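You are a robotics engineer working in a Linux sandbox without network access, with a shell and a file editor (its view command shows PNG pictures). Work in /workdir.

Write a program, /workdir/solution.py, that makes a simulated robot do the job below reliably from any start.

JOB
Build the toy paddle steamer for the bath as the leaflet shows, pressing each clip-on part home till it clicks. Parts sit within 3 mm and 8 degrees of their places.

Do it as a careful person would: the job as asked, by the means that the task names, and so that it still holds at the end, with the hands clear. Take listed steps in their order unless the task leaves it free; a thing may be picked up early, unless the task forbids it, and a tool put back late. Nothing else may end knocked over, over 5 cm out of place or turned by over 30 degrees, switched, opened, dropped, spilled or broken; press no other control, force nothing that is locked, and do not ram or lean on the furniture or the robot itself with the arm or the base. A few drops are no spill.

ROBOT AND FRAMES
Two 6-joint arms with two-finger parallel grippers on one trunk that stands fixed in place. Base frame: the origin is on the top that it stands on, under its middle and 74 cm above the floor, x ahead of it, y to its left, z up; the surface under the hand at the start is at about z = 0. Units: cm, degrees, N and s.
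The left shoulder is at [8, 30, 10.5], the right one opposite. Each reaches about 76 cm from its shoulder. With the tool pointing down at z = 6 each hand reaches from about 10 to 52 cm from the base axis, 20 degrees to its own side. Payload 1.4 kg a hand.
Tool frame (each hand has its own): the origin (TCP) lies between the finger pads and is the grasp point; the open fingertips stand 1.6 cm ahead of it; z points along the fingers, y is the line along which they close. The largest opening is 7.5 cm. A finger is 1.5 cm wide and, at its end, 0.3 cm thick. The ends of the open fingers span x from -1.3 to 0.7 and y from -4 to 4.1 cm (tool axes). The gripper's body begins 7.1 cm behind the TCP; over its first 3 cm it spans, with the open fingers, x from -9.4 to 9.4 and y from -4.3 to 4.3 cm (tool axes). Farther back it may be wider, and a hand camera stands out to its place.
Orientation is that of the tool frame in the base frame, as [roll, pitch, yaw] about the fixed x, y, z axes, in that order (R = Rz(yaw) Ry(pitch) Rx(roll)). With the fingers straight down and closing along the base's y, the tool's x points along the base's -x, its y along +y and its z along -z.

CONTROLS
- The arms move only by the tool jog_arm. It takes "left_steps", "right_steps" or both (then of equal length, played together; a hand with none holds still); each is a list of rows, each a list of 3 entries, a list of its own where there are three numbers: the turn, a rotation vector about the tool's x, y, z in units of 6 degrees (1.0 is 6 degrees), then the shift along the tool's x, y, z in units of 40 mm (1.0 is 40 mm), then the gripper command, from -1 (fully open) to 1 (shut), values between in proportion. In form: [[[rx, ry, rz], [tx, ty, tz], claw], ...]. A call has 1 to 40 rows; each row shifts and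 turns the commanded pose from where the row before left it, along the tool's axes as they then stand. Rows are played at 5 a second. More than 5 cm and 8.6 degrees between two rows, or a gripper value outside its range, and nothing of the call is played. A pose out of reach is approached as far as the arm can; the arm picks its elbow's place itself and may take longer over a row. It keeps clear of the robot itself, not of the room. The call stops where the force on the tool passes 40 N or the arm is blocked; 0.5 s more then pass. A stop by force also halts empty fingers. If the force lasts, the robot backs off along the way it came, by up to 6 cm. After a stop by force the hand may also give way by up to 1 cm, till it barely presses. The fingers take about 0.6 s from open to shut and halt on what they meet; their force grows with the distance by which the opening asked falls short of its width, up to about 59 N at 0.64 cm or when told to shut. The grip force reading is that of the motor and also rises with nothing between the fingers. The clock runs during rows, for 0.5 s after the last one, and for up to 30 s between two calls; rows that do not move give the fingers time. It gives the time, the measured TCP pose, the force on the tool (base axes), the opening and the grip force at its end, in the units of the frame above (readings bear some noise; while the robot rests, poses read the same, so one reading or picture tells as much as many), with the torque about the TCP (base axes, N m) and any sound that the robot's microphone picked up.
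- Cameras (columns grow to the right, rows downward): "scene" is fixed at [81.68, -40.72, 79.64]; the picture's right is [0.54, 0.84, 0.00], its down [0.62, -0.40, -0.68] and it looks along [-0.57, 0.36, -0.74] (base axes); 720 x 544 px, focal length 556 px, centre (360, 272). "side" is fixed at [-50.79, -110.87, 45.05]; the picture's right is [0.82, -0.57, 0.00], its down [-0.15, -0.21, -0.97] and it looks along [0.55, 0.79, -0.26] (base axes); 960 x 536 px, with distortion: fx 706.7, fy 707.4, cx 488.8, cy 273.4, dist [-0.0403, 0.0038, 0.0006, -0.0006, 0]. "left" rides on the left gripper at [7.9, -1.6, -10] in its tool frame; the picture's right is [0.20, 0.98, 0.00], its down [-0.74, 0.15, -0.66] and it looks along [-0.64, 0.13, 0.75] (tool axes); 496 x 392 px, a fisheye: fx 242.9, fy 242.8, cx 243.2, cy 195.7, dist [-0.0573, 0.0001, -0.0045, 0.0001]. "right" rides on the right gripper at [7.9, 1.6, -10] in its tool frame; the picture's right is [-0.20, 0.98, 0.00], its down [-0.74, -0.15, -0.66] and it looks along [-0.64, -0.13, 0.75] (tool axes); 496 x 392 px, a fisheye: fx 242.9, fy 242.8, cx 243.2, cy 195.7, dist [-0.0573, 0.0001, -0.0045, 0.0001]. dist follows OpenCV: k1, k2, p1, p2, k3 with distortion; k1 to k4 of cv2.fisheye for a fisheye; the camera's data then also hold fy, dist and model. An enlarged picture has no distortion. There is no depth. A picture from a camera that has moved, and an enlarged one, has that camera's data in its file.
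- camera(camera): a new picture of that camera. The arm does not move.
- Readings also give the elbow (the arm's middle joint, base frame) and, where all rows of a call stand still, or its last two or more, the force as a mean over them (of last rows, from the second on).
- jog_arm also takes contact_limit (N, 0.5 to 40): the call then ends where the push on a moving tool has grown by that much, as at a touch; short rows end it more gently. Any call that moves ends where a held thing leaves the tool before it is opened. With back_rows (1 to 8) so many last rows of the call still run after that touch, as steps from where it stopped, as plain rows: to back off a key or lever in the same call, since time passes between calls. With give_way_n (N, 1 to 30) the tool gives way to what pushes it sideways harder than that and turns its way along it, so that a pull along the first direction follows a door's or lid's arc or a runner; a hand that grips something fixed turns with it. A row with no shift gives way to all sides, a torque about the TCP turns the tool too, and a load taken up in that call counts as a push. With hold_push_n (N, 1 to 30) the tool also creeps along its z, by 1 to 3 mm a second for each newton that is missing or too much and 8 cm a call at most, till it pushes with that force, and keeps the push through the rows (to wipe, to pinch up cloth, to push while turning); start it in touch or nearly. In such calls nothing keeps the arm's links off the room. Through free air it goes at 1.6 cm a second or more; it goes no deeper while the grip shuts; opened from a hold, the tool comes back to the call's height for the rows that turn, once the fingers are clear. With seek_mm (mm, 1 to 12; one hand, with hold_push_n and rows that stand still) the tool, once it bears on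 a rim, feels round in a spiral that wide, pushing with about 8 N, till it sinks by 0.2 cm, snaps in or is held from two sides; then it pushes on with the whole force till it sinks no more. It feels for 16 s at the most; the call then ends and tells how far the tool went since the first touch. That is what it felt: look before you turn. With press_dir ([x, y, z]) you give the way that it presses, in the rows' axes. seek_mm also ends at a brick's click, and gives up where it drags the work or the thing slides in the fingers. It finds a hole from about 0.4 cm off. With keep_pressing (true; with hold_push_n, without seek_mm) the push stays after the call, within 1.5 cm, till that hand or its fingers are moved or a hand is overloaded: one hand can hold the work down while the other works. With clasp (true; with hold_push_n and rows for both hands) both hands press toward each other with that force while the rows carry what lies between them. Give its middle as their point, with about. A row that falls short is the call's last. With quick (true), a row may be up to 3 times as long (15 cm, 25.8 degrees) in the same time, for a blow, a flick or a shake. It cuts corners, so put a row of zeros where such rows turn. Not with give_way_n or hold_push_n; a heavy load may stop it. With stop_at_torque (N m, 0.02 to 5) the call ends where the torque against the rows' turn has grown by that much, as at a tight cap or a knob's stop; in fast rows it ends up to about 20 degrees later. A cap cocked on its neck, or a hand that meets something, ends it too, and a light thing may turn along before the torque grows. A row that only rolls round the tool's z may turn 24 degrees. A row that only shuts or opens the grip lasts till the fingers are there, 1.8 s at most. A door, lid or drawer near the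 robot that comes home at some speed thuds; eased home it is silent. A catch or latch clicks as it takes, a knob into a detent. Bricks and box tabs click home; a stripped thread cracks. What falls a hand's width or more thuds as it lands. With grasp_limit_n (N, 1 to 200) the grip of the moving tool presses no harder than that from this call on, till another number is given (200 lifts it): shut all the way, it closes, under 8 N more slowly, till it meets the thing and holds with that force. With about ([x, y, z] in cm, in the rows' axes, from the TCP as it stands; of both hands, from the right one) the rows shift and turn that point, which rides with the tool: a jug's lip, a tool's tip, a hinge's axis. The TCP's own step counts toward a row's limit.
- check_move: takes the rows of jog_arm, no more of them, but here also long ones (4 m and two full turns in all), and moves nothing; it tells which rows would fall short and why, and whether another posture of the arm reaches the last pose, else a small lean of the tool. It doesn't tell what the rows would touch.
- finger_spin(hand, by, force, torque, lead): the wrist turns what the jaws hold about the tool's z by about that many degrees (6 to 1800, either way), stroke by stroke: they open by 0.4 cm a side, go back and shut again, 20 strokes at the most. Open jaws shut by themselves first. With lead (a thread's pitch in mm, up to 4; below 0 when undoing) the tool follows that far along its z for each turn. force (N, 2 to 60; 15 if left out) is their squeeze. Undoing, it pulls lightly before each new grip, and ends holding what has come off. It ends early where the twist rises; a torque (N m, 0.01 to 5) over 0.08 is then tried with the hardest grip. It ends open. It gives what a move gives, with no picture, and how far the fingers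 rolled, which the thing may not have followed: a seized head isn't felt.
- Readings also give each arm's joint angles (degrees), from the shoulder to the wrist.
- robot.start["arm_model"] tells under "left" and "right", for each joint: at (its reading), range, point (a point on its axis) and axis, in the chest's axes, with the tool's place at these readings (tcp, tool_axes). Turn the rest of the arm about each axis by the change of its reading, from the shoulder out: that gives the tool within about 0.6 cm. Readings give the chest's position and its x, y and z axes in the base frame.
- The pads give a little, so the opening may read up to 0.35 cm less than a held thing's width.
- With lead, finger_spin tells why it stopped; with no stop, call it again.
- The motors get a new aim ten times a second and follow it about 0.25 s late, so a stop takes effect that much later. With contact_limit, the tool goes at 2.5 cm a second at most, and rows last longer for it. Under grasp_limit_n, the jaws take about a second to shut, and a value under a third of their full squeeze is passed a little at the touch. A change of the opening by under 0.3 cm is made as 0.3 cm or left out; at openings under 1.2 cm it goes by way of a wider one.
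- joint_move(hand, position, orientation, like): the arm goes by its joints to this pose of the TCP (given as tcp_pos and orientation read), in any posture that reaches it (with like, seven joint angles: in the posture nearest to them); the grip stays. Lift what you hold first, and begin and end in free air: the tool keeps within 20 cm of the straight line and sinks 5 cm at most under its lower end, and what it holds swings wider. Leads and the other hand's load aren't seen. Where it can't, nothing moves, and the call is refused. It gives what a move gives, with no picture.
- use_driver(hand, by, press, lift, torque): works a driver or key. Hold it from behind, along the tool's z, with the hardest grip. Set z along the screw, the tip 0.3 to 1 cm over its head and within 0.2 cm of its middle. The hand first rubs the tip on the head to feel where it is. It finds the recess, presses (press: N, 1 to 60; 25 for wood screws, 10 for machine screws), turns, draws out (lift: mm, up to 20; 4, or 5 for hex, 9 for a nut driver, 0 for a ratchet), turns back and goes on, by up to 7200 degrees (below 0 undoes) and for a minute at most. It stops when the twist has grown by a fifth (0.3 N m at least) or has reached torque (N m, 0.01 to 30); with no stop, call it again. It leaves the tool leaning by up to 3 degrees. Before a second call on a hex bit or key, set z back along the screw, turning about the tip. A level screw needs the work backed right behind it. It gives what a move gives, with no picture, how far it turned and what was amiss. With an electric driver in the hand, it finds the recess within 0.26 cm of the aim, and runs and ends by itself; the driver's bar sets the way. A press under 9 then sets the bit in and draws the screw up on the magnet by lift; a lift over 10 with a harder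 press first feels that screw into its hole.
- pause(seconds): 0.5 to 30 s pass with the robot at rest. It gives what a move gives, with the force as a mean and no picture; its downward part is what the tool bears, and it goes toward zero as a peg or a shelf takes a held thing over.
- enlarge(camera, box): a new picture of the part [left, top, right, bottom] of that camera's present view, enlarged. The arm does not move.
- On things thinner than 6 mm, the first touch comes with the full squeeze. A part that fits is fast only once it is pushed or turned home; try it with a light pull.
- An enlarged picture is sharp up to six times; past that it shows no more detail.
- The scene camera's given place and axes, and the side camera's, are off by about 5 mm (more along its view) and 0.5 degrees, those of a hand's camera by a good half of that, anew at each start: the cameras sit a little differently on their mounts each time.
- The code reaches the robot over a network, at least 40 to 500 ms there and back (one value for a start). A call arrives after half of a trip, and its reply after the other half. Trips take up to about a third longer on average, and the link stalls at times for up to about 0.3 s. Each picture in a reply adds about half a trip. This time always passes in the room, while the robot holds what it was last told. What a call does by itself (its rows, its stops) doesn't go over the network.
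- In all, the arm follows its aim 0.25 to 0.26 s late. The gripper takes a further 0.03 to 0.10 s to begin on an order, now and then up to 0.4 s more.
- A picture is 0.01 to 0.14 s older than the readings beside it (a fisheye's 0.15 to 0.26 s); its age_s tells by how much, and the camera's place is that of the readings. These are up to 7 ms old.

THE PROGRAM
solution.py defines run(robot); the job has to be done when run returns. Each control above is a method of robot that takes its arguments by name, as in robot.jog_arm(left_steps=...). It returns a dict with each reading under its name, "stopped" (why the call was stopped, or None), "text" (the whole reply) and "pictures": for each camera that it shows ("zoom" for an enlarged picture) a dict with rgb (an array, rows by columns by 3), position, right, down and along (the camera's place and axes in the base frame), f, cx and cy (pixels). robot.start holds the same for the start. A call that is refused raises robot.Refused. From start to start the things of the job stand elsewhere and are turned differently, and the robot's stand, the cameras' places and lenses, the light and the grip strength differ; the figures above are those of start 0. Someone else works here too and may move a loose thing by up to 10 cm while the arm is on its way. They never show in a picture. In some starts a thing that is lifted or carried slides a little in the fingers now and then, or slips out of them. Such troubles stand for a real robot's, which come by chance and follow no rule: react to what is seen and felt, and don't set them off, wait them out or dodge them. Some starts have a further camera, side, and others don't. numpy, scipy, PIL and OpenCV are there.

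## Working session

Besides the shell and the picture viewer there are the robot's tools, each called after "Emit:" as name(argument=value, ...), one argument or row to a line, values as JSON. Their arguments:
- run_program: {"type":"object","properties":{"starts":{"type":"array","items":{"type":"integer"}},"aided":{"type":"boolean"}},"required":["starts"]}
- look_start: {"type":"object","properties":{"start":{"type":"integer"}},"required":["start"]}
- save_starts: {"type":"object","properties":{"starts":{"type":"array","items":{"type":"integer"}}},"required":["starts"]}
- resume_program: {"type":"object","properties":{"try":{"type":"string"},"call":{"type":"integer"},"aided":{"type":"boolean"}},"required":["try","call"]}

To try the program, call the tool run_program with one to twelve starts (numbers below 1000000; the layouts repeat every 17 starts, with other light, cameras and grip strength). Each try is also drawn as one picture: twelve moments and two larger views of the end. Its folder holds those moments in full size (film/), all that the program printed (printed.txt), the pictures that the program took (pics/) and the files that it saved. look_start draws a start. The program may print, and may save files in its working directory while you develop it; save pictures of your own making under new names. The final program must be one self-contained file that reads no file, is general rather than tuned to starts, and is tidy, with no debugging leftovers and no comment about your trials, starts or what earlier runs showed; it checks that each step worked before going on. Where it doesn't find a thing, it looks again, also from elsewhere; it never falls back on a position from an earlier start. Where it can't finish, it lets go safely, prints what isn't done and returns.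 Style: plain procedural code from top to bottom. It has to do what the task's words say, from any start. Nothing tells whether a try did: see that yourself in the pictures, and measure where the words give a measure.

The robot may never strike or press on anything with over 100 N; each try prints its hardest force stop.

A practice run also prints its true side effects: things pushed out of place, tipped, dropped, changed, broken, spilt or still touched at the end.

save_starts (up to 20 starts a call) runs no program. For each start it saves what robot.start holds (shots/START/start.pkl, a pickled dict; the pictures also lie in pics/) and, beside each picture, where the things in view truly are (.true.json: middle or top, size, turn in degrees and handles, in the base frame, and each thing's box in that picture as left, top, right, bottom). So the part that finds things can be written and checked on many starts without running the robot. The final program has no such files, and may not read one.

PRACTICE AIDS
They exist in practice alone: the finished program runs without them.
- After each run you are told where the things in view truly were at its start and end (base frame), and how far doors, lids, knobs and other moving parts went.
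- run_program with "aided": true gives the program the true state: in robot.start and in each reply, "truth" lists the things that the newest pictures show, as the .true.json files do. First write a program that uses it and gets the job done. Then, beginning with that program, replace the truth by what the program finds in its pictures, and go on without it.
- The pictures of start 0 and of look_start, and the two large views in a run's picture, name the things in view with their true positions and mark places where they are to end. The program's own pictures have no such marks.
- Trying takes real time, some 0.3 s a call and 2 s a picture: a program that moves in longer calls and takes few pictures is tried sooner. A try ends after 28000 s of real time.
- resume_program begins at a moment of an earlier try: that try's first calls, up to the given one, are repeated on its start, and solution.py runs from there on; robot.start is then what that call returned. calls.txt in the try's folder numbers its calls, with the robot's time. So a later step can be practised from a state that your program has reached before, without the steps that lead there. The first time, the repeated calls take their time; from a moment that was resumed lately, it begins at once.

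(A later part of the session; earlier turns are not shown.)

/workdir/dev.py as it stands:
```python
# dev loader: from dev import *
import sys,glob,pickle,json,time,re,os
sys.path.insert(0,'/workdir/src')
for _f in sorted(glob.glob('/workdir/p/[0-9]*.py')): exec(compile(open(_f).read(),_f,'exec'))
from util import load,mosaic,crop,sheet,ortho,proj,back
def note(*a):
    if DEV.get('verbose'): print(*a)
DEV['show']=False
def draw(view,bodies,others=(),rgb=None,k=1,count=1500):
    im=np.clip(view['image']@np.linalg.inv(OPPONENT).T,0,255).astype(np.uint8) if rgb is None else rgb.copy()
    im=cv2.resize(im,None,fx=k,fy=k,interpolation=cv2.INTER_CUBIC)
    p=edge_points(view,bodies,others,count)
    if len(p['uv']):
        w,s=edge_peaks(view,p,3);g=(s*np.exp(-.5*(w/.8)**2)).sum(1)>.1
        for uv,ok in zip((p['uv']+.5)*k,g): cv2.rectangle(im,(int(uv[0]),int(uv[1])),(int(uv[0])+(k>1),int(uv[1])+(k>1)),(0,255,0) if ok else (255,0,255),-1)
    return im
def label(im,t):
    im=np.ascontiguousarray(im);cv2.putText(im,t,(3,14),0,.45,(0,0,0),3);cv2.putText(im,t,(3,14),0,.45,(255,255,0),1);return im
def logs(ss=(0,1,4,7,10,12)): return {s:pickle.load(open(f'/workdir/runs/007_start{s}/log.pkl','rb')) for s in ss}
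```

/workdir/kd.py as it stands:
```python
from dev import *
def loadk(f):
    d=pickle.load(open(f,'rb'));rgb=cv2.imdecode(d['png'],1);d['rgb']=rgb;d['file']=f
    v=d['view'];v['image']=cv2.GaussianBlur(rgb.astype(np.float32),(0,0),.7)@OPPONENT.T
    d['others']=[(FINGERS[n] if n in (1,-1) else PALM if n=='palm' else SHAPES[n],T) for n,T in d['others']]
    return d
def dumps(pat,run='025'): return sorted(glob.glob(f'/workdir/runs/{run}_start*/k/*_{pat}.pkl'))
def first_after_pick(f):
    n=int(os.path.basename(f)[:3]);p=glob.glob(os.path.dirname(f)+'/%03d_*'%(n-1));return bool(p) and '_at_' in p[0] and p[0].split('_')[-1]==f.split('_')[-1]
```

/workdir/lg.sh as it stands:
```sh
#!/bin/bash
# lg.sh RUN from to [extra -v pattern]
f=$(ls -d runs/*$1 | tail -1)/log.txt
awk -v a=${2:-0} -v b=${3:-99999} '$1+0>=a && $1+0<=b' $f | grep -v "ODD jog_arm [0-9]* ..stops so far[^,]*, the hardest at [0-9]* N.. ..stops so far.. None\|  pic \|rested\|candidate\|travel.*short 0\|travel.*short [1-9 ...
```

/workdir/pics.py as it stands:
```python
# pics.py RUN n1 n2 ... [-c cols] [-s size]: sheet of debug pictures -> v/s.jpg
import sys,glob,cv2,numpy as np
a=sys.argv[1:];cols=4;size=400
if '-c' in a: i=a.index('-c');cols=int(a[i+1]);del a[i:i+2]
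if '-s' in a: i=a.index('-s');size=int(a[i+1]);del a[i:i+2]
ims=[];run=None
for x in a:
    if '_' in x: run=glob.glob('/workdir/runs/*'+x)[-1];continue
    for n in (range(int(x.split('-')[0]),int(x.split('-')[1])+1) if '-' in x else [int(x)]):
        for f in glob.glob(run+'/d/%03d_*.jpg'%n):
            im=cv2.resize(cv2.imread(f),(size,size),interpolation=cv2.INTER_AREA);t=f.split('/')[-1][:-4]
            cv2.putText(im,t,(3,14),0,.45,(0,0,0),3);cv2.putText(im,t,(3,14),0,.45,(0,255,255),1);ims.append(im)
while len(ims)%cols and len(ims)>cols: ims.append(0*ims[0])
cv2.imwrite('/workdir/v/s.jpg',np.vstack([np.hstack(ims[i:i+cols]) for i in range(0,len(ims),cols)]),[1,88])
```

```bash
cd /workdir && cat p/20_shapes.py
```

```text
# ---------------------------------------------------------------- the shapes, each with its foot at z = 0

STERN = [(-12.8, 0), (-12.51, 2.19), (-11.3, 3.71), (-9.53, 4.3)]
BOW = [(13.09, 0), (11.5, 1.89), (9.0, 3.49), (6.11, 4.3)]


def both_sides(outline):
    return outline + [(x, -y) for x, y in outline if y]


def socket(x, a, b):
    ends, sides = box(a, a + 0.22, -b - 0.22, b + 0.22, 0.4, 1.12, "blue"), box(-a, a, b, b + 0.22, 0.4, 1.12, "blue")
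    return [put(s, shift(x, 0, 0)) for s in twice(ends, sides)]


def hull_shape():
    top, aft, fore, beam, inner, slot, half = 3.96, STERN[-1][0], BOW[-1][0], 4.31, 3.9, -0.5, 0.36
    solids = [prism(both_sides(end), 0, top, "blue") for end in (STERN, BOW)]
    solids += [box(aft, fore, -inner, inner, 0, 0.4, "blue")]
    solids += mirrored(box(slot - half, slot + half, inner, beam, 0, 2.75, "blue"), *[
        slab([(end, 0), (slot + s * half, 0), (slot + s * half, top - 0.35), (slot + s * 0.55, top), (end, top)],
             inner, beam, "blue") for end, s in ((aft, -1), (fore, 1))])
    solids += [pin(x, 0, 0.29, top, top + 1.59, "blue") for x in (-10.9, 9.5)]
    return solids + socket(-6.9, 1.755, 1.555) + socket(3.5, 1.45, 1.45)


def deck_shape():
    top = 0.4
    solids = [prism(both_sides(STERN + BOW), 0, top, "tan")]
    for x in (-4.4, 3.4):
        solids += mirrored(box(x - 0.79, x + 0.79, 4.2, 6.59, 0.04, top, "tan"),
                           pin(x, 5.5, 0.245, top, top + 0.69, "tan", 0.06))
    block = [(0.4 + i * (4.18 - u), j * (1.965 - v)) for i in (1, -1) for j in (1, -1)
             for u, v in ((0, 0.3), (0.03, 0.17), (0.1, 0.08), (0.18, 0.03), (0.3, 0))]
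    solids += [prism(block, top, 1.56, "tan"),
               put(lathe([(1.17, top), (1.17, 0.9), (1.0, 0.9), (1.0, top)], "tan"), shift(6.98, 0, 0))]
    return solids + [put(spot(r, "none"), shift(x, 0, top)) for x, r in ((-10.9, 0.34), (-6.9, 0.43), (9.5, 0.34))]


def motor_shape():
    return [box(-1.6, 1.6, -1.4, 1.4, 0, 3.2, "green", 0.13), pin(0, 0, 0.25, 3.2, 5.4, "steel", 0.12)]


def ballast_shape():
    return [box(-1.29, 1.29, -1.29, 1.29, 0, 2.385, "steel")]


def shaft_shape():
    """The paddle shaft lies along y, with its axis at z = 0."""
    r, half, axle, inside, outside = 0.85, 3.74, 0.3, 4.8, 6.19
    tube = lathe([(axle, -inside), (axle, -half), (r - 0.08, -half), (r, 0.08 - half), (r, half - 0.08),
                  (r - 0.08, half), (axle, half), (axle, inside)], "white")
    disc = lathe([(0, inside), (0.4, inside), (0.4, 5.29), (1.9, 5.29), (1.9, 5.7), (0.4, 5.7), (0.4, outside),
                  (0, outside)], "red", 24)
    blades = [put(box(-2.59, 2.59, inside, outside, -0.1, 0.1, "red"), pose(ry(a))) for a in range(0, 180, 30)]
    return [put(tube, pose(rx(-90)))] + mirrored(put(disc, pose(rx(-90))), *blades)


def mast_shape():
    return [lathe([(0, 1.5), (0.3, 1.5), (0.3, 0), (0.745, 0), (0.745, 1.99), (0.595, 2.45), (0.595, 5.5), (0.345, 5.5),
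                   (0.345, 9.11), (0.265, 9.19), (0, 9.19)], "white")]


def lantern_shape():
    return [lathe([(0, 1.4), (0.32, 1.4), (0.32, 0), (0.685, 0), (0.685, 2.08), (0.785, 2.08), (0.785, 3.2),
                   (0.89, 3.2), (0.18, 3.9), (0, 3.9)], ["black"] * 4 + ["cream"] * 2 + ["black"] * 3)]


def barrel_shape():
    half = [(0, 0), (0.765, 0), (0.835, 0.31), (0.855, 0.6), (0.855, 0.795)]
    return [lathe(half + [(r, 2.6 - z) for r, z in half[::-1]],
                  ["brown"] * 3 + ["black", "brown", "black"] + ["brown"] * 3)]


def knob_shape():
    neck, top, corner = 1.38, 2.8, 0.42
    blade = [(i * (1.4 - corner + corner * np.cos(a)), z + j * corner * (np.sin(a) - 1))
             for i in (1, -1) for z, j in ((neck, -1), (top, 1)) for a in np.radians(np.arange(0, 91, 18))]
    return [lathe([(0, 1.2), (0.36, 1.2), (0.36, 0), (0.6, 0), (0.6, neck), (0, neck)], "yellow"),
            slab(blade, -0.275, 0.275, "yellow")]


def cabin_shape():
    a, b, top = 4.65, 2.45, 2.98
    return ([box(-a, a, -b, b, 0, top, "white"), box(2.26, 3.94, -1.23, 1.23, top, top + 0.7, "white"),
             put(oblong(2 * a - 0.8, 2 * b - 0.8, "none"), pose(rx(180)))]
            + [pin(x, 0, 0.6, top, 4.0, "white", 0.1) for x in (-3.3, -0.3)]
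            + twice(*[put(spot(0.43, "glass"), pose(rx(90), (1.7 * k, -b - 0.03, 1.99))) for k in range(-2, 3)]))


def guard_shape():
    arch = [(2.78, 0), (3.0, 0.17), (2.26, 1.16), (1.21, 1.81), (0, 2.04)]
    eye = lathe([(0.29, 0), (0.75, 0), (0.75, 0.78), (0.29, 0.78), (0.29, 0)], "yellow")
    return [slab(arch + [(-x, z) for x, z in arch[:-1]], -1.15, 1.15, "yellow"),
            put(oblong(5.3, 1.9, "none"), pose(rx(180))),
            lathe([(0.9, 1.6), (0.9, 2.08), (0, 2.08)], "yellow"), pin(0, 0, 0.44, 2.08, 2.98, "yellow")
            ] + twice(put(eye, shift(3.9, 0, 0)), box(2.5, 3.4, -0.45, 0.45, 0, 0.57, "yellow"))


def wheelhouse_shape():
    a, b, top = 1.29, 1.69, 2.38
    return ([box(-a, a, -b, b, 0, top, "teal"), pin(0, 0, 0.395, top, 2.99, "teal"),
             put(oblong(1.8, 2.6, "none"), pose(rx(180)))]
            + twice(put(oblong(1.6, 0.81, "glass"), pose(rx(90), (0, -b - 0.01, 1.59))),
                    put(oblong(2.4, 0.81, "glass"), pose(rz(90) @ rx(90), (a + 0.01, 0, 1.59)))))


def funnel_shape():
    return [lathe([(0.7, 0), (1.0, 0), (1.0, 3.6), (1.045, 3.6), (1.045, 4.6), (0.635, 4.6), (0.635, 3.6),
                   (0.635, 0.07), (0.7, 0)], ["red"] * 2 + ["black"] * 4 + ["red"] * 2)]


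def ring_shape():
    return [lathe([(0.675, 0), (1.117, 0), (1.297, 0.196), (1.297, 0.589), (1.117, 0.785), (0.675, 0.785),
                   (0.52, 0.63), (0.52, 0.155), (0.675, 0)], "orange")]


def roof_shape():
    return [lathe([(0, 0.7), (0.45, 0.7), (0.45, 0), (1.79, 0), (1.79, 0.79), (1.07, 1.18), (0.45, 1.43), (0, 1.5)],
                  "red", 32)]


def basket_shape():
    return [lathe([(0.41, 0), (1.045, 0), (1.045, 0.49), (1.14, 0.49), (1.14, 1.495), (0.84, 1.495), (0.84, 0.49),
                   (0.41, 0.49), (0.41, 0)], "black")]


def flag_shape():
    r = 0.695
    return [lathe([(0, 1.2), (0.4, 1.2), (0.4, 0.08), (0.46, 0), (r, 0), (r, 1.12), (r, 1.18), (r, 1.9), (0.565, 2.0),
                   (0, 2.0)], ["purple"] * 5 + ["none"] + ["purple"] * 3),
            slab([(-0.6, 0.5), (-0.6, 1.9), (-2.99, 1.18)], -0.04, 0.04, "purple")]


MAST_PEG = (33, -10, 0)


def board_shape():
    """The board with its cradle, rails and pegs, in the boat's frame."""
    solids = [box(-39.44, 38.45, -20.97, 8.93, -0.9, 0, "wood"), put(oblong(76.42, 28.43, "mat"), shift(-0.5, -6.02, 0))]
    solids += mirrored(*[box(x - 0.78, x + 0.78, 4.39, 5.2, 0, 1.36, "wood") for x in (-8.0, 4.7)])
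    solids += [box(x - 0.4, x + 0.4, -1.19, 1.19, 0, 1.36, "wood") for x in (-13.28, 13.58)]
    solids += [box(x - 0.28, x + 0.28, -5.6, 7.55, 0, 0.38, "wood") for x in (-22.8, -19.2)]
    solids += [box(x - 0.4, x + 0.4, -16.35, -11.4, 0, 0.8, "wood") for x in (-8.3, 6.7)]
    pegs = ((-29, -17, 0.4, 0.48), (-35, -17, 0.4, 0.48), (-22, -16, 0.3, 0.48), (-27, -9.5, 0.3, 0.78),
            (-35, -9.5, 0.25, 0.78), (-35, -2, 0.2, 0.78), (25, -3, 0.5, 0.78), (19.5, -3, 0.5, 0.78),
            (*MAST_PEG[:2], 0.25, 0.78))
    return solids + [pin(x, y, r, 0, high, "wood") for x, y, r, high in pegs]


# A finger in the tool's frame, with its pad at y = 0: z, then its back and front in x and its inside and outside in y.
FINGER = np.array([(1.33, -0.7, 0.61, 0, 0.24), (-1.6, -3.03, 0.76, 0.05, 0.655), (-5.9, -6.9, 1.0, 0.32, 2.3),
                   (-6.6, -9.4, 1.0, 0.37, 2.3)])


def finger_shape():
    rings = [[(x, y, z) for x in (back, front) for y in (inner, outer)] for z, back, front, inner, outer in FINGER]
    return [convex(a + b, "hand") for a, b in zip(rings, rings[1:])]
```

```bash
cd /workdir && W=150 ./lg.sh 025_start10 1866 1985 'locate\|refit' | head -70
```

```text
1866.5 #1190 down 0.41 [0.02 0.08 0.53] [-1.1 -0.3 1.7]
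1867.7 #1191 down 0.00 [0.03 0.01 0.06] [-0.5 -0.3 1.6]
1867.7 #1191 at grasp [0.03 0.01 0.06] [-0.5 -0.3 1.6]
1871.1 #1193 closed gap 2.03 width 2.28 48.50 [-0.8 3.6 4. ]
1872.3 #1195 grip off plan [0.2 -0.11 0.2 ] [0.05 0.01 -0. ]
1872.3 #1195 suited turn 0.01 gap 0.30 free 15.1
1872.3 #1195 travel right [-20.28 15.86 1.41 75.7 42.74 84.7 ] 11 short -0.90
1872.3 #1196 ODD jog_arm 1196 ['right hand out of reach, approached as far as the arm can: row 2 (row 2: the arm would meet the other arm; short by 0.
1874.5 #1197 settled mast 0.89 n 31 [-0.46 0.1 0. ] [-0.03 -0.02 0.01]
1874.5 #1198 suited turn 0.00 gap 0.30 free 16.0
1878.5 #1200 settled mast 0.31 n 165 [2.09 -1.17 -0.01] [0.14 0.12 0. ]
1878.5 #1200 align [-80.31 -60.77 79.03] [-21.05 37.15 -7.41] [-0.1 6. 0.2] [-104.25 -13.72 14.48 10.12 88.3 -0.19]
1878.5 #1201 ODD jog_arm 1201 ['right hand out of reach, approached as far as the arm can: row 3 (row 3: the arm would meet the other arm; short by 1.
1880.9 #1202 ODD jog_arm 1202 ['right hand out of reach, approached as far as the arm can: row 2 (row 2: the arm would meet the other arm; short by 0.
1882.1 #1203 settled mast 0.87 n 203 [-0.93 -0.67 0. ] [-0.05 0.06 0.04]
1882.1 #1203 align [-74.06 -61.73 76.1 ] [-21.48 37.54 -4.67] [0.5 -0.8 -1.7] [-166.7 -19.11 23.78 15.9 114.06 -0.36]
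1882.1 #1204 ODD jog_arm 1204 ['right hand out of reach, approached as far as the arm can: row 1 (row 1: the arm would meet the other arm; short by 1.
1884.1 #1205 settled mast 0.88 n 200 [-0.44 -0.3 0. ] [-0.07 0.06 0.04]
1884.1 #1205 align [-74.26 -62.38 76.09] [-21.47 37.61 -4.67] [-0.1 -0.1 -1.5] [-201.68 -25.11 33.53 21.38 124.38 -0.77]
1887.8 #1207 settled mast 0.87 n 229 [0.15 0.27 0. ] [-0.06 0.06 0.04]
1887.8 #1207 align [-72.4 -62.48 71.42] [-19.91 34.92 -3.39] [-0.1 -5.5 -1.8] [-213.79 -25.91 37.76 26.78 127.89 -1.67]
1891.1 #1209 settled mast 0.87 n 236 [0.83 0.85 -0. ] [-0.07 0.07 0.04]
1891.1 #1209 align [-71.94 -62.7 69.26] [-18.86 34.38 -2.36] [0.1 -5.3 -2.3] [-217.47 -25.26 41.62 28.84 128.92 -2.81]
1894.5 #1211 settled mast 0.87 n 216 [1.19 0.82 0. ] [-0.07 0.1 0.02]
1894.5 #1211 align [-71.42 -62.16 66.41] [-17.7 34.09 -1.47] [0.3 -2. -0.5] [-217.8 -23.56 45.41 29.72 129. -4.39]
1899.2 #1212 down 1.39 [-16.15 33.52 4. ] [-0.1 -1.9 -3. ]
1899.2 #1213 settled mast 0.84 n 176 [-0.62 -0.48 -0. ] [0.01 -0.01 0. ]
1899.2 #1213 touch [-67.56 -56.34 57.45] [-15.06 32.89 4.64] entry 3.69 aim [0. 0. 0.] [-0.1 -1.9 -3. ]
1899.2 #1213 MISS basket 1 bias [0. 0. 0.]
1902.0 #1215 suited turn 0.00 gap 0.30 free 15.0
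1905.2 #1217 settled mast 0.87 n 212 [-0.35 -0.32 0. ] [-0.02 0.02 0.01]
1905.2 #1217 align [-68.99 -58.11 62.87] [-16.56 33.14 -0.45] [-0.9 -4.1 -1.5] [-216.37 -21.25 49.77 29.65 128.04 -6.64]
1908.7 #1219 settled mast 0.84 n 202 [-0.5 -0.23 0. ] [-0.01 -0. 0.01]
1908.7 #1219 align [-67.95 -57.23 58.54] [-14.91 32.37 0.96] [0.4 0.1 0.1] [-214.07 -18.28 54.73 29.7 127.35 -9.29]
1912.3 #1221 settled mast 0.83 n 191 [-0.19 0.01 0. ] [-0. -0.01 -0. ]
1912.3 #1221 align [-66.2 -55.67 53.24] [-13.38 31.58 2.18] [-1.2 -4.1 -2.8] [-211.24 -14.38 60.05 29.62 126.22 -13.31]
1915.8 #1223 settled mast 0.79 n 134 [-0.06 0.09 0. ] [-0.01 -0. -0. ]
1915.8 #1223 align [-64.57 -54.1 48.6 ] [-12.04 30.45 3.45] [-1.8 -5. -4. ] [-208.25 -9.15 65.44 29.32 124.91 -18.47]
1919.3 #1225 settled mast 0.85 n 203 [0.09 0.02 -0. ] [-0. 0. -0.02]
1919.3 #1225 align [-62.75 -52. 43.67] [-10.69 28.91 4.47] [-2.4 -4.4 -3.1] [-204.88 -2.33 70.22 29.33 123.26 -24.72]
1922.9 #1227 settled mast 0.83 n 183 [-0.01 -0.06 -0. ] [0. 0. -0.01]
1922.9 #1227 align [-60.93 -49.17 39.1 ] [-9.85 27.23 4.92] [0.3 0.2 0.3] [-201.66 6.03 74.04 29.29 121.46 -32.69]
1926.0 #1228 down 8.05 [-10.49 30.39 9.16] [-0.8 -4. -3.9]
1926.0 #1229 settled mast 0.83 n 171 [0.5 0.37 0. ] [-0.03 0.05 -0.03]
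1926.0 #1229 touch [-61.83 -51.14 41.23] [-9.36 29.26 9.86] entry 3.69 aim [0. 0. 0.] [-0.8 -4. -3.9]
1939.8 #1230 SEEK [-0.33 -0.58 -8.24] [0.7 2. 1.7] tool z [0.64 0.06 -0.77]
1939.8 #1231 settled mast 0.00 n 0 [0. 0. 0.] [0. 0. 0.]
1939.8 #1231 sought [-62.2 -49.32 42.44] [-9.74 29.13 1.5 ] [0.7 2. 1.7]
1945.4 #1232 press 6 [2.46 4.16 3.8 ] [-1.6 -4.5 -2.1]
1947.0 #1233 press 10 [2.39 3.56 3.45] [2.6 5.2 1.3]
1948.6 #1234 press 14 [2.79 3.05 3.33] [0.6 4.7 1.7]
1948.6 #1235 settled mast 0.00 n 0 [0. 0. 0.] [0. 0. 0.]
1948.6 #1235 pressed [-55.12 -44. 21.99] [-7.07 32.1 3.57]
1948.6 #1235 MISS basket 2 bias [0. 0. 0.]
1950.9 #1237 suited turn 0.01 gap 0.30 free 15.5
1954.8 #1239 settled mast 0.00 n 0 [0. 0. 0.] [0. 0. 0.]
1954.8 #1239 align [-61.55 -48.07 38.52] [-9.88 31.1 -2.94] [-1.6 -3.7 -2.1] [-202.66 9.7 72.65 37.27 121.91 -43.61]
1958.7 #1241 settled mast 0.00 n 0 [0. 0. 0.] [0. 0. 0.]
1958.7 #1241 align [-63.89 -51.09 46.3 ] [-10.02 31.52 -2.89] [0.6 0.8 0.9] [-203.29 12.55 72.56 40.16 122.11 -49.6 ]
1962.0 #1243 settled mast 0.00 n 0 [0. 0. 0.] [0. 0. 0.]
1962.0 #1243 align [-64.81 -52.4 49.51] [-9.93 31.46 -2.76] [-1.2 -4.3 -2.3] [-203.49 15.39 72.7 41.32 122.17 -53.35]
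1965.3 #1245 settled mast 0.88 n 10 [0.12 -0.13 0. ] [0. -0.01 0.01]
1965.3 #1245 align [-65.3 -52.43 50.01] [-9.74 31.38 -2.69] [0.8 1.6 2.1] [-203.44 18.01 73.19 41.51 122.21 -56.62]
1968.7 #1247 settled mast 0.88 n 14 [0.29 0.04 -0. ] [0.02 -0.04 0.03]
1968.7 #1247 align [-65.74 -52.52 50.35] [-9.59 31.15 -2.74] [-1. -2.3 -3. ] [-203.19 20.7 73.58 41.56 122.19 -59.66]
1972.0 #1249 settled mast 0.88 n 19 [0.31 -0.35 0. ] [-0. -0.01 0.01]
1972.0 #1249 align [-65.97 -52.47 50.36] [-9.38 31.19 -2.41] [-1.4 -4.9 -2.5] [-203. 23.48 74.24 41.35 122.16 -62.45]
1975.0 #1250 down 0.56 [-10.77 30.24 0.34] [1.1 4.8 0.8]
1976.0 #1251 down 0.16 [-10.84 30.25 0.3 ] [2.7 4.2 1.9]
1977.0 #1252 down -0.24 [-10.79 30.32 0.31] [-0.2 -2.2 -1.4]
```

```bash
cd /workdir && python sm.py 025 10 4 | cut -c1-150; grep -h "heard" runs/025_start*/log.txt | grep -o "heard[^']*" | sort | uniq -c; W=140 ./lg.sh 025_start10 1420 1460 'locate\|refit\|settled'
```

```text
== 025_start4
   106 motor: pfunn6s g P2 g on? OK
   199 ballast: P8s g P3 g on? OK
   289 shaft: P3 g on? P2 g on? OK
   393 deck: P3 g m on? OK PRESS on?
   483 mast: P2 g m on? OK PRESS SNAP on?
   560 lantern: P4 g SNAP on? OK PRESS on?
   645 barrel: P4s P5s g P2 g on? OK PRESS on?
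   777 knob: P11s g P8 g m on? P2 g on? P3 g m on? P2 g on? OK PRESS SNAP on?
   1079 cabin: P2 g PB P2 g on? OK PRESS SNAP on?
   1186 guard: P6s P7s g P3 P7s g SNAP on? OK PRESS on?
   1327 guard: P6s P9s g P6s g P2 g SNAP on? OK PRESS on?
   1477 wheelhouse: P2 g m S m S m S m S m S m PB STOP@1689 P2 g m S m S m S m S m S m PB THUD STOP@1884 LOST-whee P5s g P2 g m S m S m S m S m S m PB
   2537 funnel: P4 P4 g oor m STOP@2604 S m S m S m S m S m PB THUD LOST-funn P4 P4 g m S on? LOST-funn P5 P4 g m S m S m S m S m S m PB P5 P2 oor oor
   3252 funnel: P4 P3 oor oor oor oor oor oor oor BLK oor P4 P3 oor oor oor oor STOP@3276 oor oor STOP@3283 STOP@3289 G! LOST-funn P4 P2 g on? LOST-fu
   3756 ring: P4 P5 LOST-ring P5 P5 g POP on? P4 P5 THUD STOP@3857 LOST-ring P5 oor oor oor BLK oor P4 oor oor BLK oor P5 oor g oor oor on? LOST-ring 
   4206 ring: oor oor oor oor oor oor oor oor oor oor oor oor oor oor oor oor oor oor oor oor oor oor oor oor FAIL
   4375 roof:
   4375 basket: P5s oor g P3 oor oor oor oor oor oor oor oor oor oor oor oor oor oor oor oor BLK oor P3 oor oor oor oor oor oor BLK oor P4 oor oor oor
   4811 flag: P16s P16s oor oor oor oor BLK P16s P16s oor G! NP oor P16s P16s oor oor STOP@4939 STOP@4943 G! P17s P17s g P10s NP P10s FAIL
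== 025_start10
   116 motor: pfunn6s STOP@138 g P3 g on? OK
   222 ballast: P5s g PB STOP@245 STOP@249 STOP@254 P5s P7s g P3 g on? OK
   385 shaft: P2 g on? OK
   435 deck: P2 g on? OK PRESS on?
   517 mast: P2 g on? P2 g on? OK PRESS SNAP on?
   650 lantern: P7s g P4 g SNAP on? OK PRESS on?
   800 barrel: P4s g P2 g on? OK PRESS on?
   940 knob: P8 g on? OK PRESS SNAP on?
   1043 cabin: P2 g on? OK PRESS SNAP on?
   1126 guard: P9s P9s g P6s P9s g P2 P9s g on? OK PRESS SNAP on?
   1307 guard: P9 g on? OK PRESS SNAP on?
   1404 wheelhouse: P3 g on? OK PRESS SNAP on?
   1484 funnel: P4 P4 g SNAP on? OK PRESS on?
   1573 funnel: P4 g on? OK PRESS on?
   1661 ring: P4 P4 g on? OK
   1716 ring: P4 STOP@1736 g on? OK
   1769 roof: P4 g on? OK PRESS SNAP on?
   1852 basket: P3 g oor oor oor oor m S m m m m m PB oor oor THUD LOST-bask oor oor oor NP NP NP oor FAIL
   2156 flag: P10s STOP@2156 NP P11s NP P12s P12s NP P13s P13s G! P13s P13s FAIL
     44 heard
      2 heard: pop
      1 heard: pop, pop
     31 heard: snap
      9 heard: thud
      1 heard: thud, thud, thud
1422.0 #900 down 0.68 [0.04 0.05 0.93] [3.4 -2.1 1.8]
1423.2 #901 down 0.23 [0.02 -0.07 0.47] [3.3 -2.5 1.5]
1424.2 #902 down 0.00 [-0.01 0.04 0.13] [4.2 -4.3 0.7]
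1425.3 #903 at grasp [-0.01 0.01 -0.02] [5.6 -3.8 1.7]
1428.1 #905 closed gap 2.50 width 2.58 50.60 [-6.1 5.6 -0.7]
1429.3 #907 grip off plan [0.46 -0.15 0.84] [0.17 -0. -0.07]
1429.3 #907 suited turn 0.02 gap 0.30 free 33.2
1434.7 #910 suited turn 0.04 gap 0.30 free 29.5
1438.6 #912 align [-0.21 0.65 -0.9 ] [-0.35 -0.07 0.27] [1.1 1.1 1. ] [0. 0.37 -0.7 -0.13 0.35 -1.04]
1442.0 #914 align [-0.05 0.14 -0.25] [-0.01 0. -0.06] [2.7 0.1 1.5] [0.04 0.3 -0.72 -0.12 0.31 -1.13]
1444.1 #915 down 0.69 [0.02 0.02 0.76] [3. 1.5 1. ]
1445.4 #916 down 0.39 [-0.02 -0.01 0.34] [2.3 0.9 1.3]
1446.6 #917 down 0.09 [0.01 -0.02 0.14] [3.3 0.7 3.5]
1447.8 #918 down -0.21 [0.02 -0.02 0.06] [1.1 2.2 9.1]
1447.8 #919 touch [-0. -0.17 -0.19] [0.01 0. 0.14] entry 0.70 aim [0. 0. 0.] [1.1 2.2 9.1]
1450.1 #920 press 6 [0.05 -0.01 -0.12] [-3.7 -0.2 4.5]
1451.3 #921 press 10 [-0.02 0.05 -0.18] [-2. 0.6 10.3]
1452.6 #922 press 14 [-0.06 0.03 -0.26] [-1.6 -0.7 15.9]
1452.6 #923 pressed [0.28 -0.2 -0.06] [0.03 0.01 0.13]
1458.8 #928 IS ON? wheelhouse 0.79 free 0.79 colour 0.87 [0.12 0.22 1.02] [0.02 0.02 0.15]
1458.8 #928 RESULT wheelhouse True clicks 0
1458.8 #928 press plan wheelhouse right 0.59 tool z [0.13 0.04 -0.99] [12.81 22.49 -14.3 70.72 -1.08 16.42]
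```

```bash
cd /workdir && W=130 ./lg.sh 025_start9 1822 1925 'locate\|settled\|down' | head -48; cat kv.py | head -30
```

```text
1828.3 #1137 refit wheelhouse support 0.84 n 624 [-0.26 -0.06 -0.2 ] [-0.05 0.08 0.09]
1828.3 #1137 off [-0.84 0.35 1.47] gap 0.56 spare 2.2 True
1832.0 #1139 refit wheelhouse support 0.81 n 628 [0.1 -0. -0.19] [0.05 -0.18 -0.03]
1832.0 #1139 off [-0.78 0.43 -0.26] gap 0.53 spare 2.2 True
1835.3 #1141 refit wheelhouse support 0.81 n 750 [-0.05 0.08 -0.15] [-0.01 0.05 -0. ]
1835.3 #1141 off [0.03 -0.21 0.16] gap 0.52 spare 2.2 True
1842.2 #1146 at grasp [0.02 -0.09 0.08] [-0.3 -0.3 2.5]
1845.0 #1148 closed gap 2.52 width 2.58 55.10 [-4.1 1.7 2.2]
1846.1 #1150 refit wheelhouse support 0.80 n 499 [0.48 0.77 -0.79] [-0.02 -0.03 0.09]
1846.1 #1150 grip off plan [0.16 1.21 0.78] [0.06 -0.03 -0.03]
1846.1 #1150 suited turn 0.03 gap 0.30 free 23.4
1851.0 #1153 refit wheelhouse support 0.82 n 501 [-0.04 -0.56 -0.59] [0.02 -0.02 -0.01]
1851.0 #1153 suited turn 0.02 gap 0.30 free 22.9
1855.0 #1155 align [-0.4 1.1 -0.31] [-0.62 0.07 0.21] [5.5 2.2 1.6] [-0.4 -0.1 -0.2 -0.96 0.03 -0.74]
1858.4 #1157 align [0.39 -0.49 -0.35] [-0.07 -0.13 0.38] [2.4 1.4 8. ] [-0.29 0.42 -0.46 -0.86 -0.03 -0.86]
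1861.8 #1159 align [0.2 -0.09 -0.01] [-0.09 -0.08 0.33] [1.7 0.7 11.3] [-0.21 0.66 -0.36 -1.1 -0.13 -0.82]
1865.4 #1161 align [0.09 -0.29 0.07] [-0.02 0.02 0.05] [0. 1.8 10.2] [-0.24 0.86 -0.61 -0.87 -0.11 -0.8 ]
1867.4 #1163 touch [0.88 0.26 0.27] [0.03 -0. 1.02] entry 0.70 aim [0. 0. 0.] [1.1 2.4 14.5]
1867.4 #1163 MISS wheelhouse 1 bias [-0.2 0.03 0.19]
1869.4 #1165 refit wheelhouse support 0.80 n 499 [0.04 0.13 -0.39] [-0.01 -0.02 0.01]
1869.4 #1165 suited turn 0.02 gap 0.30 free 23.0
1872.8 #1167 align [-0.16 0.13 0.19] [-0.01 0.01 -0.13] [2.6 3.2 9.3] [-0.28 0.76 -0.61 -0.86 -0.08 -0.71]
1875.0 #1169 touch [0.08 0.46 0.12] [-0.21 0.05 1.05] entry 0.70 aim [-0.23 0.03 0.19] [2. 2.2 12.1]
1875.0 #1170 ODD jog_arm 1170 ['the right tool went since the first touch: [0.0, 0.07, -0.02]'] ['the right tool went since the fi
1892.9 #1170 SEEK [0.01 0.05 -0.03] [-4.6 -2.7 7.3] tool z [0.26 -0.02 -0.97]
1892.9 #1171 sought [-0.06 1.07 0.79] [-0.21 0.08 0.99] [-4.6 -2.7 7.3]
1892.9 #1171 MISS wheelhouse 2 bias [-0.26 0.05 0.25]
1894.9 #1173 refit wheelhouse support 0.81 n 499 [0.11 0.12 -0.2 ] [0. -0.02 0. ]
1894.9 #1173 suited turn 0.02 gap 0.30 free 23.1
1898.2 #1175 align [0.37 -0.48 -0.64] [0.42 0.13 -0.11] [2.9 1.6 9.8] [-0.19 0.49 -0.41 -0.48 -0.07 -1.03]
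1901.5 #1177 align [0.18 -0.27 -0.3 ] [0.15 0.11 -0.16] [2.6 2.1 8.9] [-0.21 0.44 -0.56 -0.11 -0.05 -1.23]
1904.9 #1179 align [0.08 -0.17 -0.23] [0.06 0.04 -0.14] [2.7 2.3 7.3] [-0.21 0.46 -0.8 0.2 -0.01 -1.38]
1907.0 #1181 touch [0.89 -0.52 -0.26] [-0.24 0.02 1.05] entry 0.70 aim [-0.34 -0. 0.25] [2.7 1.6 12. ]
1907.0 #1182 ODD jog_arm 1182 ['the right tool went since the first touch: [-0.02, 0.05, -0.03]'] ['the right tool went since the 
1924.8 #1182 SEEK [0.01 0.02 -0.06] [-0.9 -1.2 12.7] tool z [0.27 -0.01 -0.96]
1924.8 #1183 sought [0.74 1.17 0.75] [-0.22 0.07 0.95] [-0.9 -1.2 12.7]
1924.8 #1183 MISS wheelhouse 3 bias [-0.27 0.05 0.25]
# kv.py start:num ... -> v/s.jpg of dumps with expected pose
from kd import *
run=os.environ.get('RUN','025');ims=[];S=int(os.environ.get('S',400));C=1600//S
for a in sys.argv[1:]:
    s,n=a.split(':');f=glob.glob(f'runs/{run}_start{s}/k/{int(n):03d}_*')[0];d=loadk(f)
    ims.append(label(cv2.resize(draw(d['view'],[(SHAPES[d['kind']],d['expected'])],d['others'],d['rgb'],count=200),(S,S)),a+' '+os.path.basename(f)[4:-4]))
while len(ims)%C and len(ims)>C: ims.append(ims[0]*0)
cv2.imwrite('v/s.jpg',np.vstack([np.hstack(ims[i:i+C]) for i in range(0,len(ims),C)])[:,:,::-1])
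```

```bash
cd /workdir && grep -n "SYMMETRIES" -A4 p/35_search.py | head -24; diff p/35_search.py p_bak025/35_search.py; diff p/25_parts.py p_bak025/25_parts.py;  diff p/20_shapes.py p_bak025/20_shapes.py; grep -n "pic " runs/025_start9/log.txt | awk '$1>1850 || $2>1850' | sed -n '1,3p' ; awk '$1>1853 && $1<1869' runs/025_start9/log.txt | grep pic
```

```text
147:SYMMETRIES = {kind: np.array(symmetries(kind), float) for kind in SHAPES}
148-
149-
150-def nearest_twin(kind, T, other):
151-    """Of the poses that look like T, the one that is turned most like the other."""
152:    options = T[:3, :3] @ SYMMETRIES[kind]
153-    if kind in ROUND:
154-        R = options[np.argmax(options[:, :, 2] @ other[:3, 2])]
155-        R = turn_between(other[:3, 2], R[:, 2]) @ other[:3, :3]
156-    else:
70,71c70,71
<     half = [(0, 0), (0.765, 0), (0.835, 0.31), (0.855, 0.6), (0.855, 0.795)]
<     return [lathe(half + [(r, 2.6 - z) for r, z in half[::-1]],
---
>     half = [(0, 0), (0.76, 0), (0.83, 0.31), (0.85, 0.6), (0.85, 0.79)]
>     return [lathe(half + [(r, 2.585 - z) for r, z in half[::-1]],
2:   7.2 #4 c1    pic 1 mount
4:   7.2 #6 c1    pic 2 hull
6:   7.2 #6 c2    pic 3 locate
1855.0 #1155 c182    pic 394 locate
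1858.4 #1157 c182    pic 395 locate
1861.8 #1159 c183    pic 396 locate
1865.4 #1161 c183    pic 397 locate
```

```bash
cd /workdir && sed -n 135,147p p/35_search.py; python pics.py 025_start9 393 394 397 -c 3 -s 500
```

```text
def symmetries(kind):
    """The turns about a part's middle that leave its look as it is; round parts may also spin freely."""
    half_turns = [rz(0), rz(180)]
    if kind == "ballast":
        return [rz(a) @ rx(b) for a in range(0, 360, 90) for b in (0, 180)]
    if kind == "shaft":
        return [R @ ry(a) for R in half_turns for a in range(0, 360, 30)]
    if kind in ("ring", "barrel"):
        return [rx(0), rx(180)]
    return half_turns if kind in ("motor", "knob", "guard", "wheelhouse") else half_turns[:1]


SYMMETRIES = {kind: np.array(symmetries(kind), float) for kind in SHAPES}
```

View /workdir/v/s.jpg

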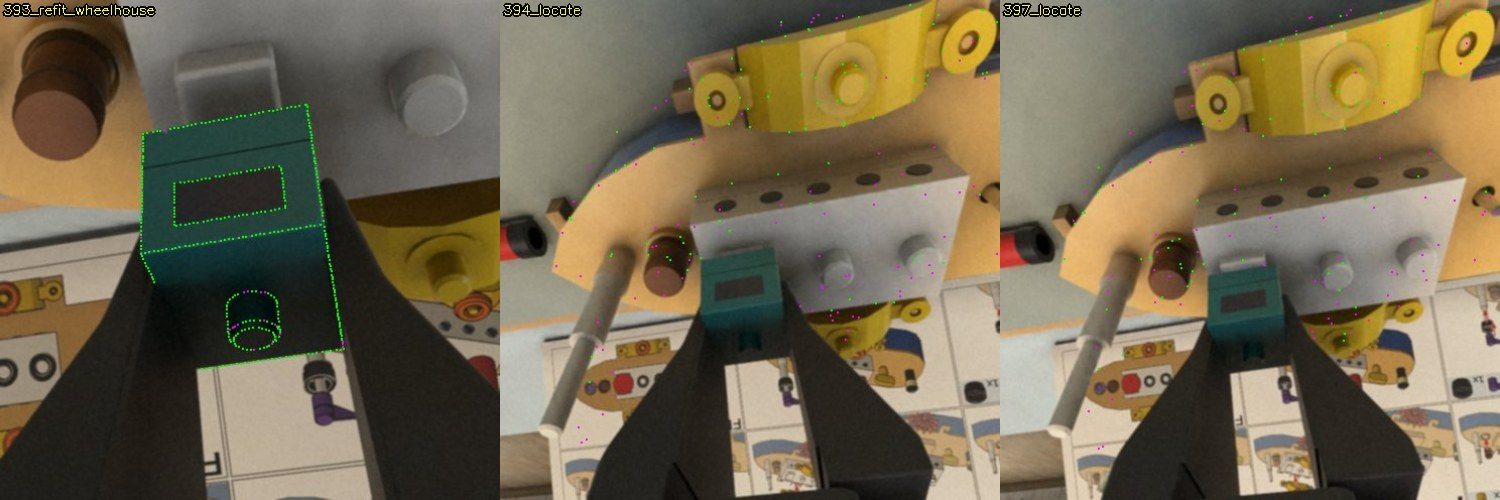

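```bash
cd /workdir && ls runs/025_start9 | head -40 | tr '\n' ' '; cat kd.py; W=150 ./lg.sh 025_start9 1786 1827 'settled\|down' | head -40
```

```text
calls.txt d film film.png k log.txt pics printed.txt solution.py w00.pkl w01.pkl w02.pkl w03.pkl w04.pkl w05.pkl w06.pkl w07.pkl w08.pkl w09.pkl w10.pkl w11.pkl w12.pkl w13.pkl w14.pkl w15.pkl w16.pkl w17.pkl w18.pkl w19.pkl from dev import *
def loadk(f):
    d=pickle.load(open(f,'rb'));rgb=cv2.imdecode(d['png'],1);d['rgb']=rgb;d['file']=f
    v=d['view'];v['image']=cv2.GaussianBlur(rgb.astype(np.float32),(0,0),.7)@OPPONENT.T
    d['others']=[(FINGERS[n] if n in (1,-1) else PALM if n=='palm' else SHAPES[n],T) for n,T in d['others']]
    return d
def dumps(pat,run='025'): return sorted(glob.glob(f'/workdir/runs/{run}_start*/k/*_{pat}.pkl'))
def first_after_pick(f):
    n=int(os.path.basename(f)[:3]);p=glob.glob(os.path.dirname(f)+'/%03d_*'%(n-1));return bool(p) and '_at_' in p[0] and p[0].split('_')[-1]==f.split('_')[-1]
1786.5 #1106 press 6 [-0.01 0.07 -0.14] [-3. -1.9 7.4]
1787.7 #1107 press 10 [-0.06 0.08 -0.2 ] [1.2 1.2 14.5]
1788.9 #1108 press 14 [-0.07 0.09 -0.29] [1.1 1.6 18.1]
1788.9 #1109 pressed [0.15 1.45 -0.05] [0.04 -0.02 0.13]
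1794.7 #1113 locate right reach 0.16 support 0.73 n 266 [0.15 -0.17 0.02] [0.09 0.11 -0.02] chi 11.8
1794.7 #1114 refit guard support 0.80 n 459 [0.2 -0.03 -0.08] [0.03 0.01 0.16]
1794.7 #1114 IS ON? guard 0.80 free 0.80 colour 0.89 [0.18 -0.01 -0.07] [0.03 0.01 0.16]
1794.7 #1114 RESULT guard True clicks 0
1794.7 #1114 press plan guard right 0.54 tool z [0.11 0.08 -0.99] [35.47 26.25 -12.62 66.8 1.06 8.54]
1799.2 #1116 locate right reach 0.21 support 0.75 n 434 [0.08 0.15 0.02] [-0.07 0.06 0.04] chi 3.4
1802.4 #1118 locate right reach 0.14 support 0.64 n 271 [0.05 0.11 -0.22] [-0.05 0.04 0.02] chi 9.9
1802.4 #1118 align [-0.47 0.04 0.46]
1806.0 #1120 locate right reach 0.09 support 0.63 n 278 [0.03 0.05 -0.07] [0.02 -0.02 0. ] chi 2.5
1806.0 #1120 align [-0.05 0.01 0.69]
1811.7 #1124 press 8 [-0.07 -0.02 -0.07] [2.6 1.8 9.6]
1812.8 #1125 press 14 [-0.29 -0.04 -0.19] [0.1 1. 16. ]
1812.8 #1126 ODD jog_arm 1126 ['heard: snap'] ['heard'] None
1814.1 #1126 press 20 [-0.36 -0.05 -0.38] [-3.6 -1.5 17.7]
1815.3 #1127 press 26 [-0.52 -0.1 -0.52] [-1.9 -0.1 23.4]
1816.5 #1128 press 31 [-0.93 -0.15 -0.75] [-1.9 0.8 25.3]
1817.7 #1129 press 35 [-1.87 -0.12 -1.19] [-3.3 2.3 17. ]
1817.7 #1130 pressed [-1.94 -0.05 -1.25]
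1821.9 #1133 locate right reach 0.18 support 0.41 n 276 [-0.06 -0.1 0.19] [-0.01 -0. 0.15] chi 12.1
1821.9 #1134 refit guard support 0.84 n 502 [-0.22 -10.39 -0.27] [-0.29 0.1 -0.31]
1821.9 #1134 IS ON? guard 0.83 free 0.84 colour 0.92 [-0.27 -10.24 -0.29] [-0.02 0.09 -0.28]
1821.9 #1134 PRESS RESULT guard False
1821.9 #1134 saved w11.pkl call 1134
1821.9 #1134 STEP 11 wheelhouse
1821.9 #1134 plan wheelhouse take 0.80 (best 0.79) put 1.21 total 2.01 (seat best 1.17) h 1 g 2 165 0 end 0 1 [41.76 -11. 8.24] 1.00
```

```bash
cd /workdir && for s in 10 4; do awk '/press plan/ {printf "\n%s %s z%s%s%s: ", $6, $7, $11,$12,$13; on=1; next} on && /heard: snap/ {printf "SNAP "} on && / press [0-9]/ && ($5==14||$5==26||$5==35) {$1=$2=$3=$4=""; gsub(/ +/," "); gsub(/\[ /,"["); printf "%s", $0} on && /pressed/ {$1=$2=$3=$4=""; gsub(/ +/," "); printf " => %s", $0; on=0}' runs/025_start$s/log.txt | cut -c1-200; done; echo; for s in 1 4 7 9 10; do awk '/STEP/ {k=$6} /press plan/ {m="tip"} /closed/ {m="hand"} / press [0-9]/ {if (f) {printf "%s:%s@%s(%s) ", k, m, $5, $NF; f=0}} /heard: snap/ {f=1}' runs/025_start$s/log.txt; echo; done
```

```text
deck right z[0.070.02:  14 [-0.07 0.04 -0.18] [-2. -0.8 15.3] 26 [-0.21 -0.06 -0.49] [-1.8 -0.7 27.4] 35 [-0.22 -0.14 -0.86] [0.1 -0.7 31.8] =>  [ 0.05 0.08 -0.07]
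mast right z[0.210.02:  14 [-0.02 -0.03 -0.16] [-3.4 0.8 12.8]SNAP  26 [-0.38 -0.09 -0.52] [-2. 0.7 22.9] 35 [-0.39 0.03 -0.9 ] [1.4 0.2 29.9] =>  [ 0.03 0.34 -1.08]
lantern right z[0.120.08:  14 [-0.07 -0.12 -0.22] [-0.2 -0.4 12.6] 26 [-0.17 -0.24 -0.53] [-2.1 -0.9 23.7] 35 [-0.18 -0.26 -1. ] [1.2 0.7 30.1] =>  [ 0.38 -0.05 -0.32]
barrel right z[0.070.01:  14 [-0.16 -0.02 -0.22] [-2. 0.6 19.8] 26 [-0.38 0.1 -0.74] [1. 0.4 28.5] 35 [-0.42 0.15 -0.95] [-3.1 0. 34.5] =>  [ 0.04 0.05 -0.3 ]
knob right z[0.120.07:  14 [-0.19 -0.06 -0.29] [-2.3 -1.5 12.5]SNAP  26 [-0.27 -0.17 -0.68] [-3.1 -0.9 21.3] 35 [-0.39 -0.25 -1.07] [-2.1 -1.3 27.1] =>  [ 0.04 -0.17 -0.34]
cabin right z[0.070.02: SNAP  14 [-0.12 -0.12 -0.28] [2.4 -0.1 17.4] 26 [-0.14 -0.14 -0.54] [-3.4 -0.3 27.2] 35 [-0.23 -0.08 -1. ] [1.2 0.5 31.4] =>  [-0.14 -0.05 -0.67]
guard right z[0.130.04:  14 [-0.04 -0.03 -0.26] [2.4 0.3 15.8]SNAP  26 [-0.13 -0.13 -0.68] [-0.1 -0.3 23.3] 35 [0.08 -0.14 -1.2 ] [-2.5 0.1 25.8] =>  [-0.17 -0.01 -0.3 ]
guard right z[0.060.03:  14 [-0.13 -0.07 -0.22] [-3.5 -1. 13.7]SNAP  26 [-0.43 -0.09 -0.53] [-3.4 -1.8 24.1] 35 [-0.62 -0.17 -0.91] [-3.3 0.9 28.5] =>  [-0.46 0.09 -0.8 ]
wheelhouse right z[0.130.04:  14 [-0.01 -0.02 -0.18] [-2.7 -0.7 13.2]SNAP  26 [-0.09 -0.17 -0.47] [-1.8 -0.8 24.7] 35 [-0.12 -0.2 -0.87] [0.7 0.9 27.8] =>  [-0.28 0.06 -0.79]
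funnel right z[0.20.07:  14 [-0.1 -0. -0.16] [-3. -0.1 10.3] 26 [-0.24 -0.05 -0.46] [0.6 0.1 22.8] 35 [-0.28 0.01 -0.88] [-1.5 -0.8 24.5] =>  [ 0.09 -0.05 -1.12]
funnel right z[0.190.08:  14 [-0.35 -0.18 -0.28] [-3.9 -2.5 9.7] 26 [-0.73 -0.3 -0.52] [-1.9 -0.5 23.2] 35 [-0.8 -0.29 -1.01] [0.3 1. 28.1] =>  [-0.8 -0.42 -0.94]
roof right z[0.130.04:  14 [-0.01 -0.07 -0.15] [1.6 0.2 14.1]SNAP  26 [-0.07 -0.11 -0.47] [-0.3 0.6 23.1] 35 [-0.08 -0.13 -0.94] [-1.3 0.3 25.8] =>  [ 0.06 0. -0.96]

deck right z[0.120.07:  14 [-0.07 -0.01 -0.19] [-2.2 -1.4 13.8] 26 [-0.15 -0.16 -0.47] [-2.1 -0.6 24.2] 35 [-0.21 -0.22 -0.97] [0. 0.9 30.1] =>  [ 0.14 -0.06 -0.88]
mast right z[0.20.07:  14 [-0.21 0.03 -0.19] [-0.4 -1.1 13.5]SNAP  26 [-0.5 -0.07 -0.53] [-2.3 -0.5 22.3] 35 [-0.6 -0.12 -0.99] [0. 0. 27.1] =>  [-0.42 0.1 -0.83]
lantern left z[0.11-0.08:  14 [-0.21 0.23 -0.28] [-1.3 0.3 17. ] 26 [-0.34 0.43 -0.98] [1. -1.8 25.5] 35 [-0.34 0.6 -1.21] [-1.3 0.1 33.1] =>  [ 0.43 0.51 -1.33]
barrel right z[0.060.03:  14 [-0.12 0.16 -0.23] [1.2 1. 17.8] 26 [-0.27 0.04 -0.64] [-1.2 -0.3 26. ] 35 [-0.35 0.12 -1. ] [-2.7 -1.7 31.3] =>  [-0.13 0.19 -1.03]
knob right z[0.110.09:  14 [-0.25 -0.24 -0.3 ] [-3.1 -2.8 9.9]SNAP  26 [-0.61 -0.47 -0.77] [-1.4 -0.4 22. ] 35 [-0.59 -0.7 -1.34] [1.1 1.3 27.8] =>  [-0.25 -0.53 -1.59]
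cabin right z[0.120.07:  14 [-0.01 -0.06 -0.23] [-4.2 -1.9 9.5]SNAP  26 [-0.11 -0.04 -0.56] [-1.1 -0.7 25. ] 35 [-0.15 -0.23 -1.11] [-2.5 -0.7 26.7] =>  [-0.07 -0.06 -0.97]
guard right z[0.120.07:  14 [-0.17 -0.19 -0.25] [1.8 1.3 15.7] 26 [-0.36 -0.28 -0.69] [0.7 1.3 25.6] 35 [-0.3 -0.4 -1.25] [2.9 2.2 29.4] =>  [-0.04 -0.09 -0.51]
guard right z[0.110.08:  14 [-0.29 -0.1 -0.24] [-3.3 -1.4 14. ] 26 [-0.78 -0.11 -0.54] [-3.3 -0.3 23.9] 35 [-2.01 -0.28 -1.21] [-4.5 0.1 22.5] =>  [-1.97 0.06 -1.2 ]

mast:hand@14(]) lantern:hand@14(]) knob:tip@14(14.9]) cabin:tip@20(19.5]) guard:tip@8(3.8]) guard:hand@14(10.7]) 
mast:tip@20(20.5]) lantern:hand@10(14.6]) knob:tip@20(]) cabin:tip@20(17.5]) guard:hand@14(8.3]) guard:hand@10(15.3]) 
lantern:hand@10(11.6]) knob:tip@20(21.1]) cabin:tip@20(18.3]) guard:hand@14(12.2]) guard:hand@14(14.6]) 
mast:tip@20(]) lantern:tip@20(19.7]) cabin:tip@20(17.6]) guard:tip@8(6.4]) guard:tip@20(17.7]) 
mast:tip@20(20.6]) lantern:hand@14(]) knob:tip@20(]) cabin:tip@14(17.4]) guard:tip@20(19.7]) guard:tip@20(16.7]) wheelhouse:tip@20(]) funnel:hand@14(16.2]) roof:tip@20(14.4]) 
```

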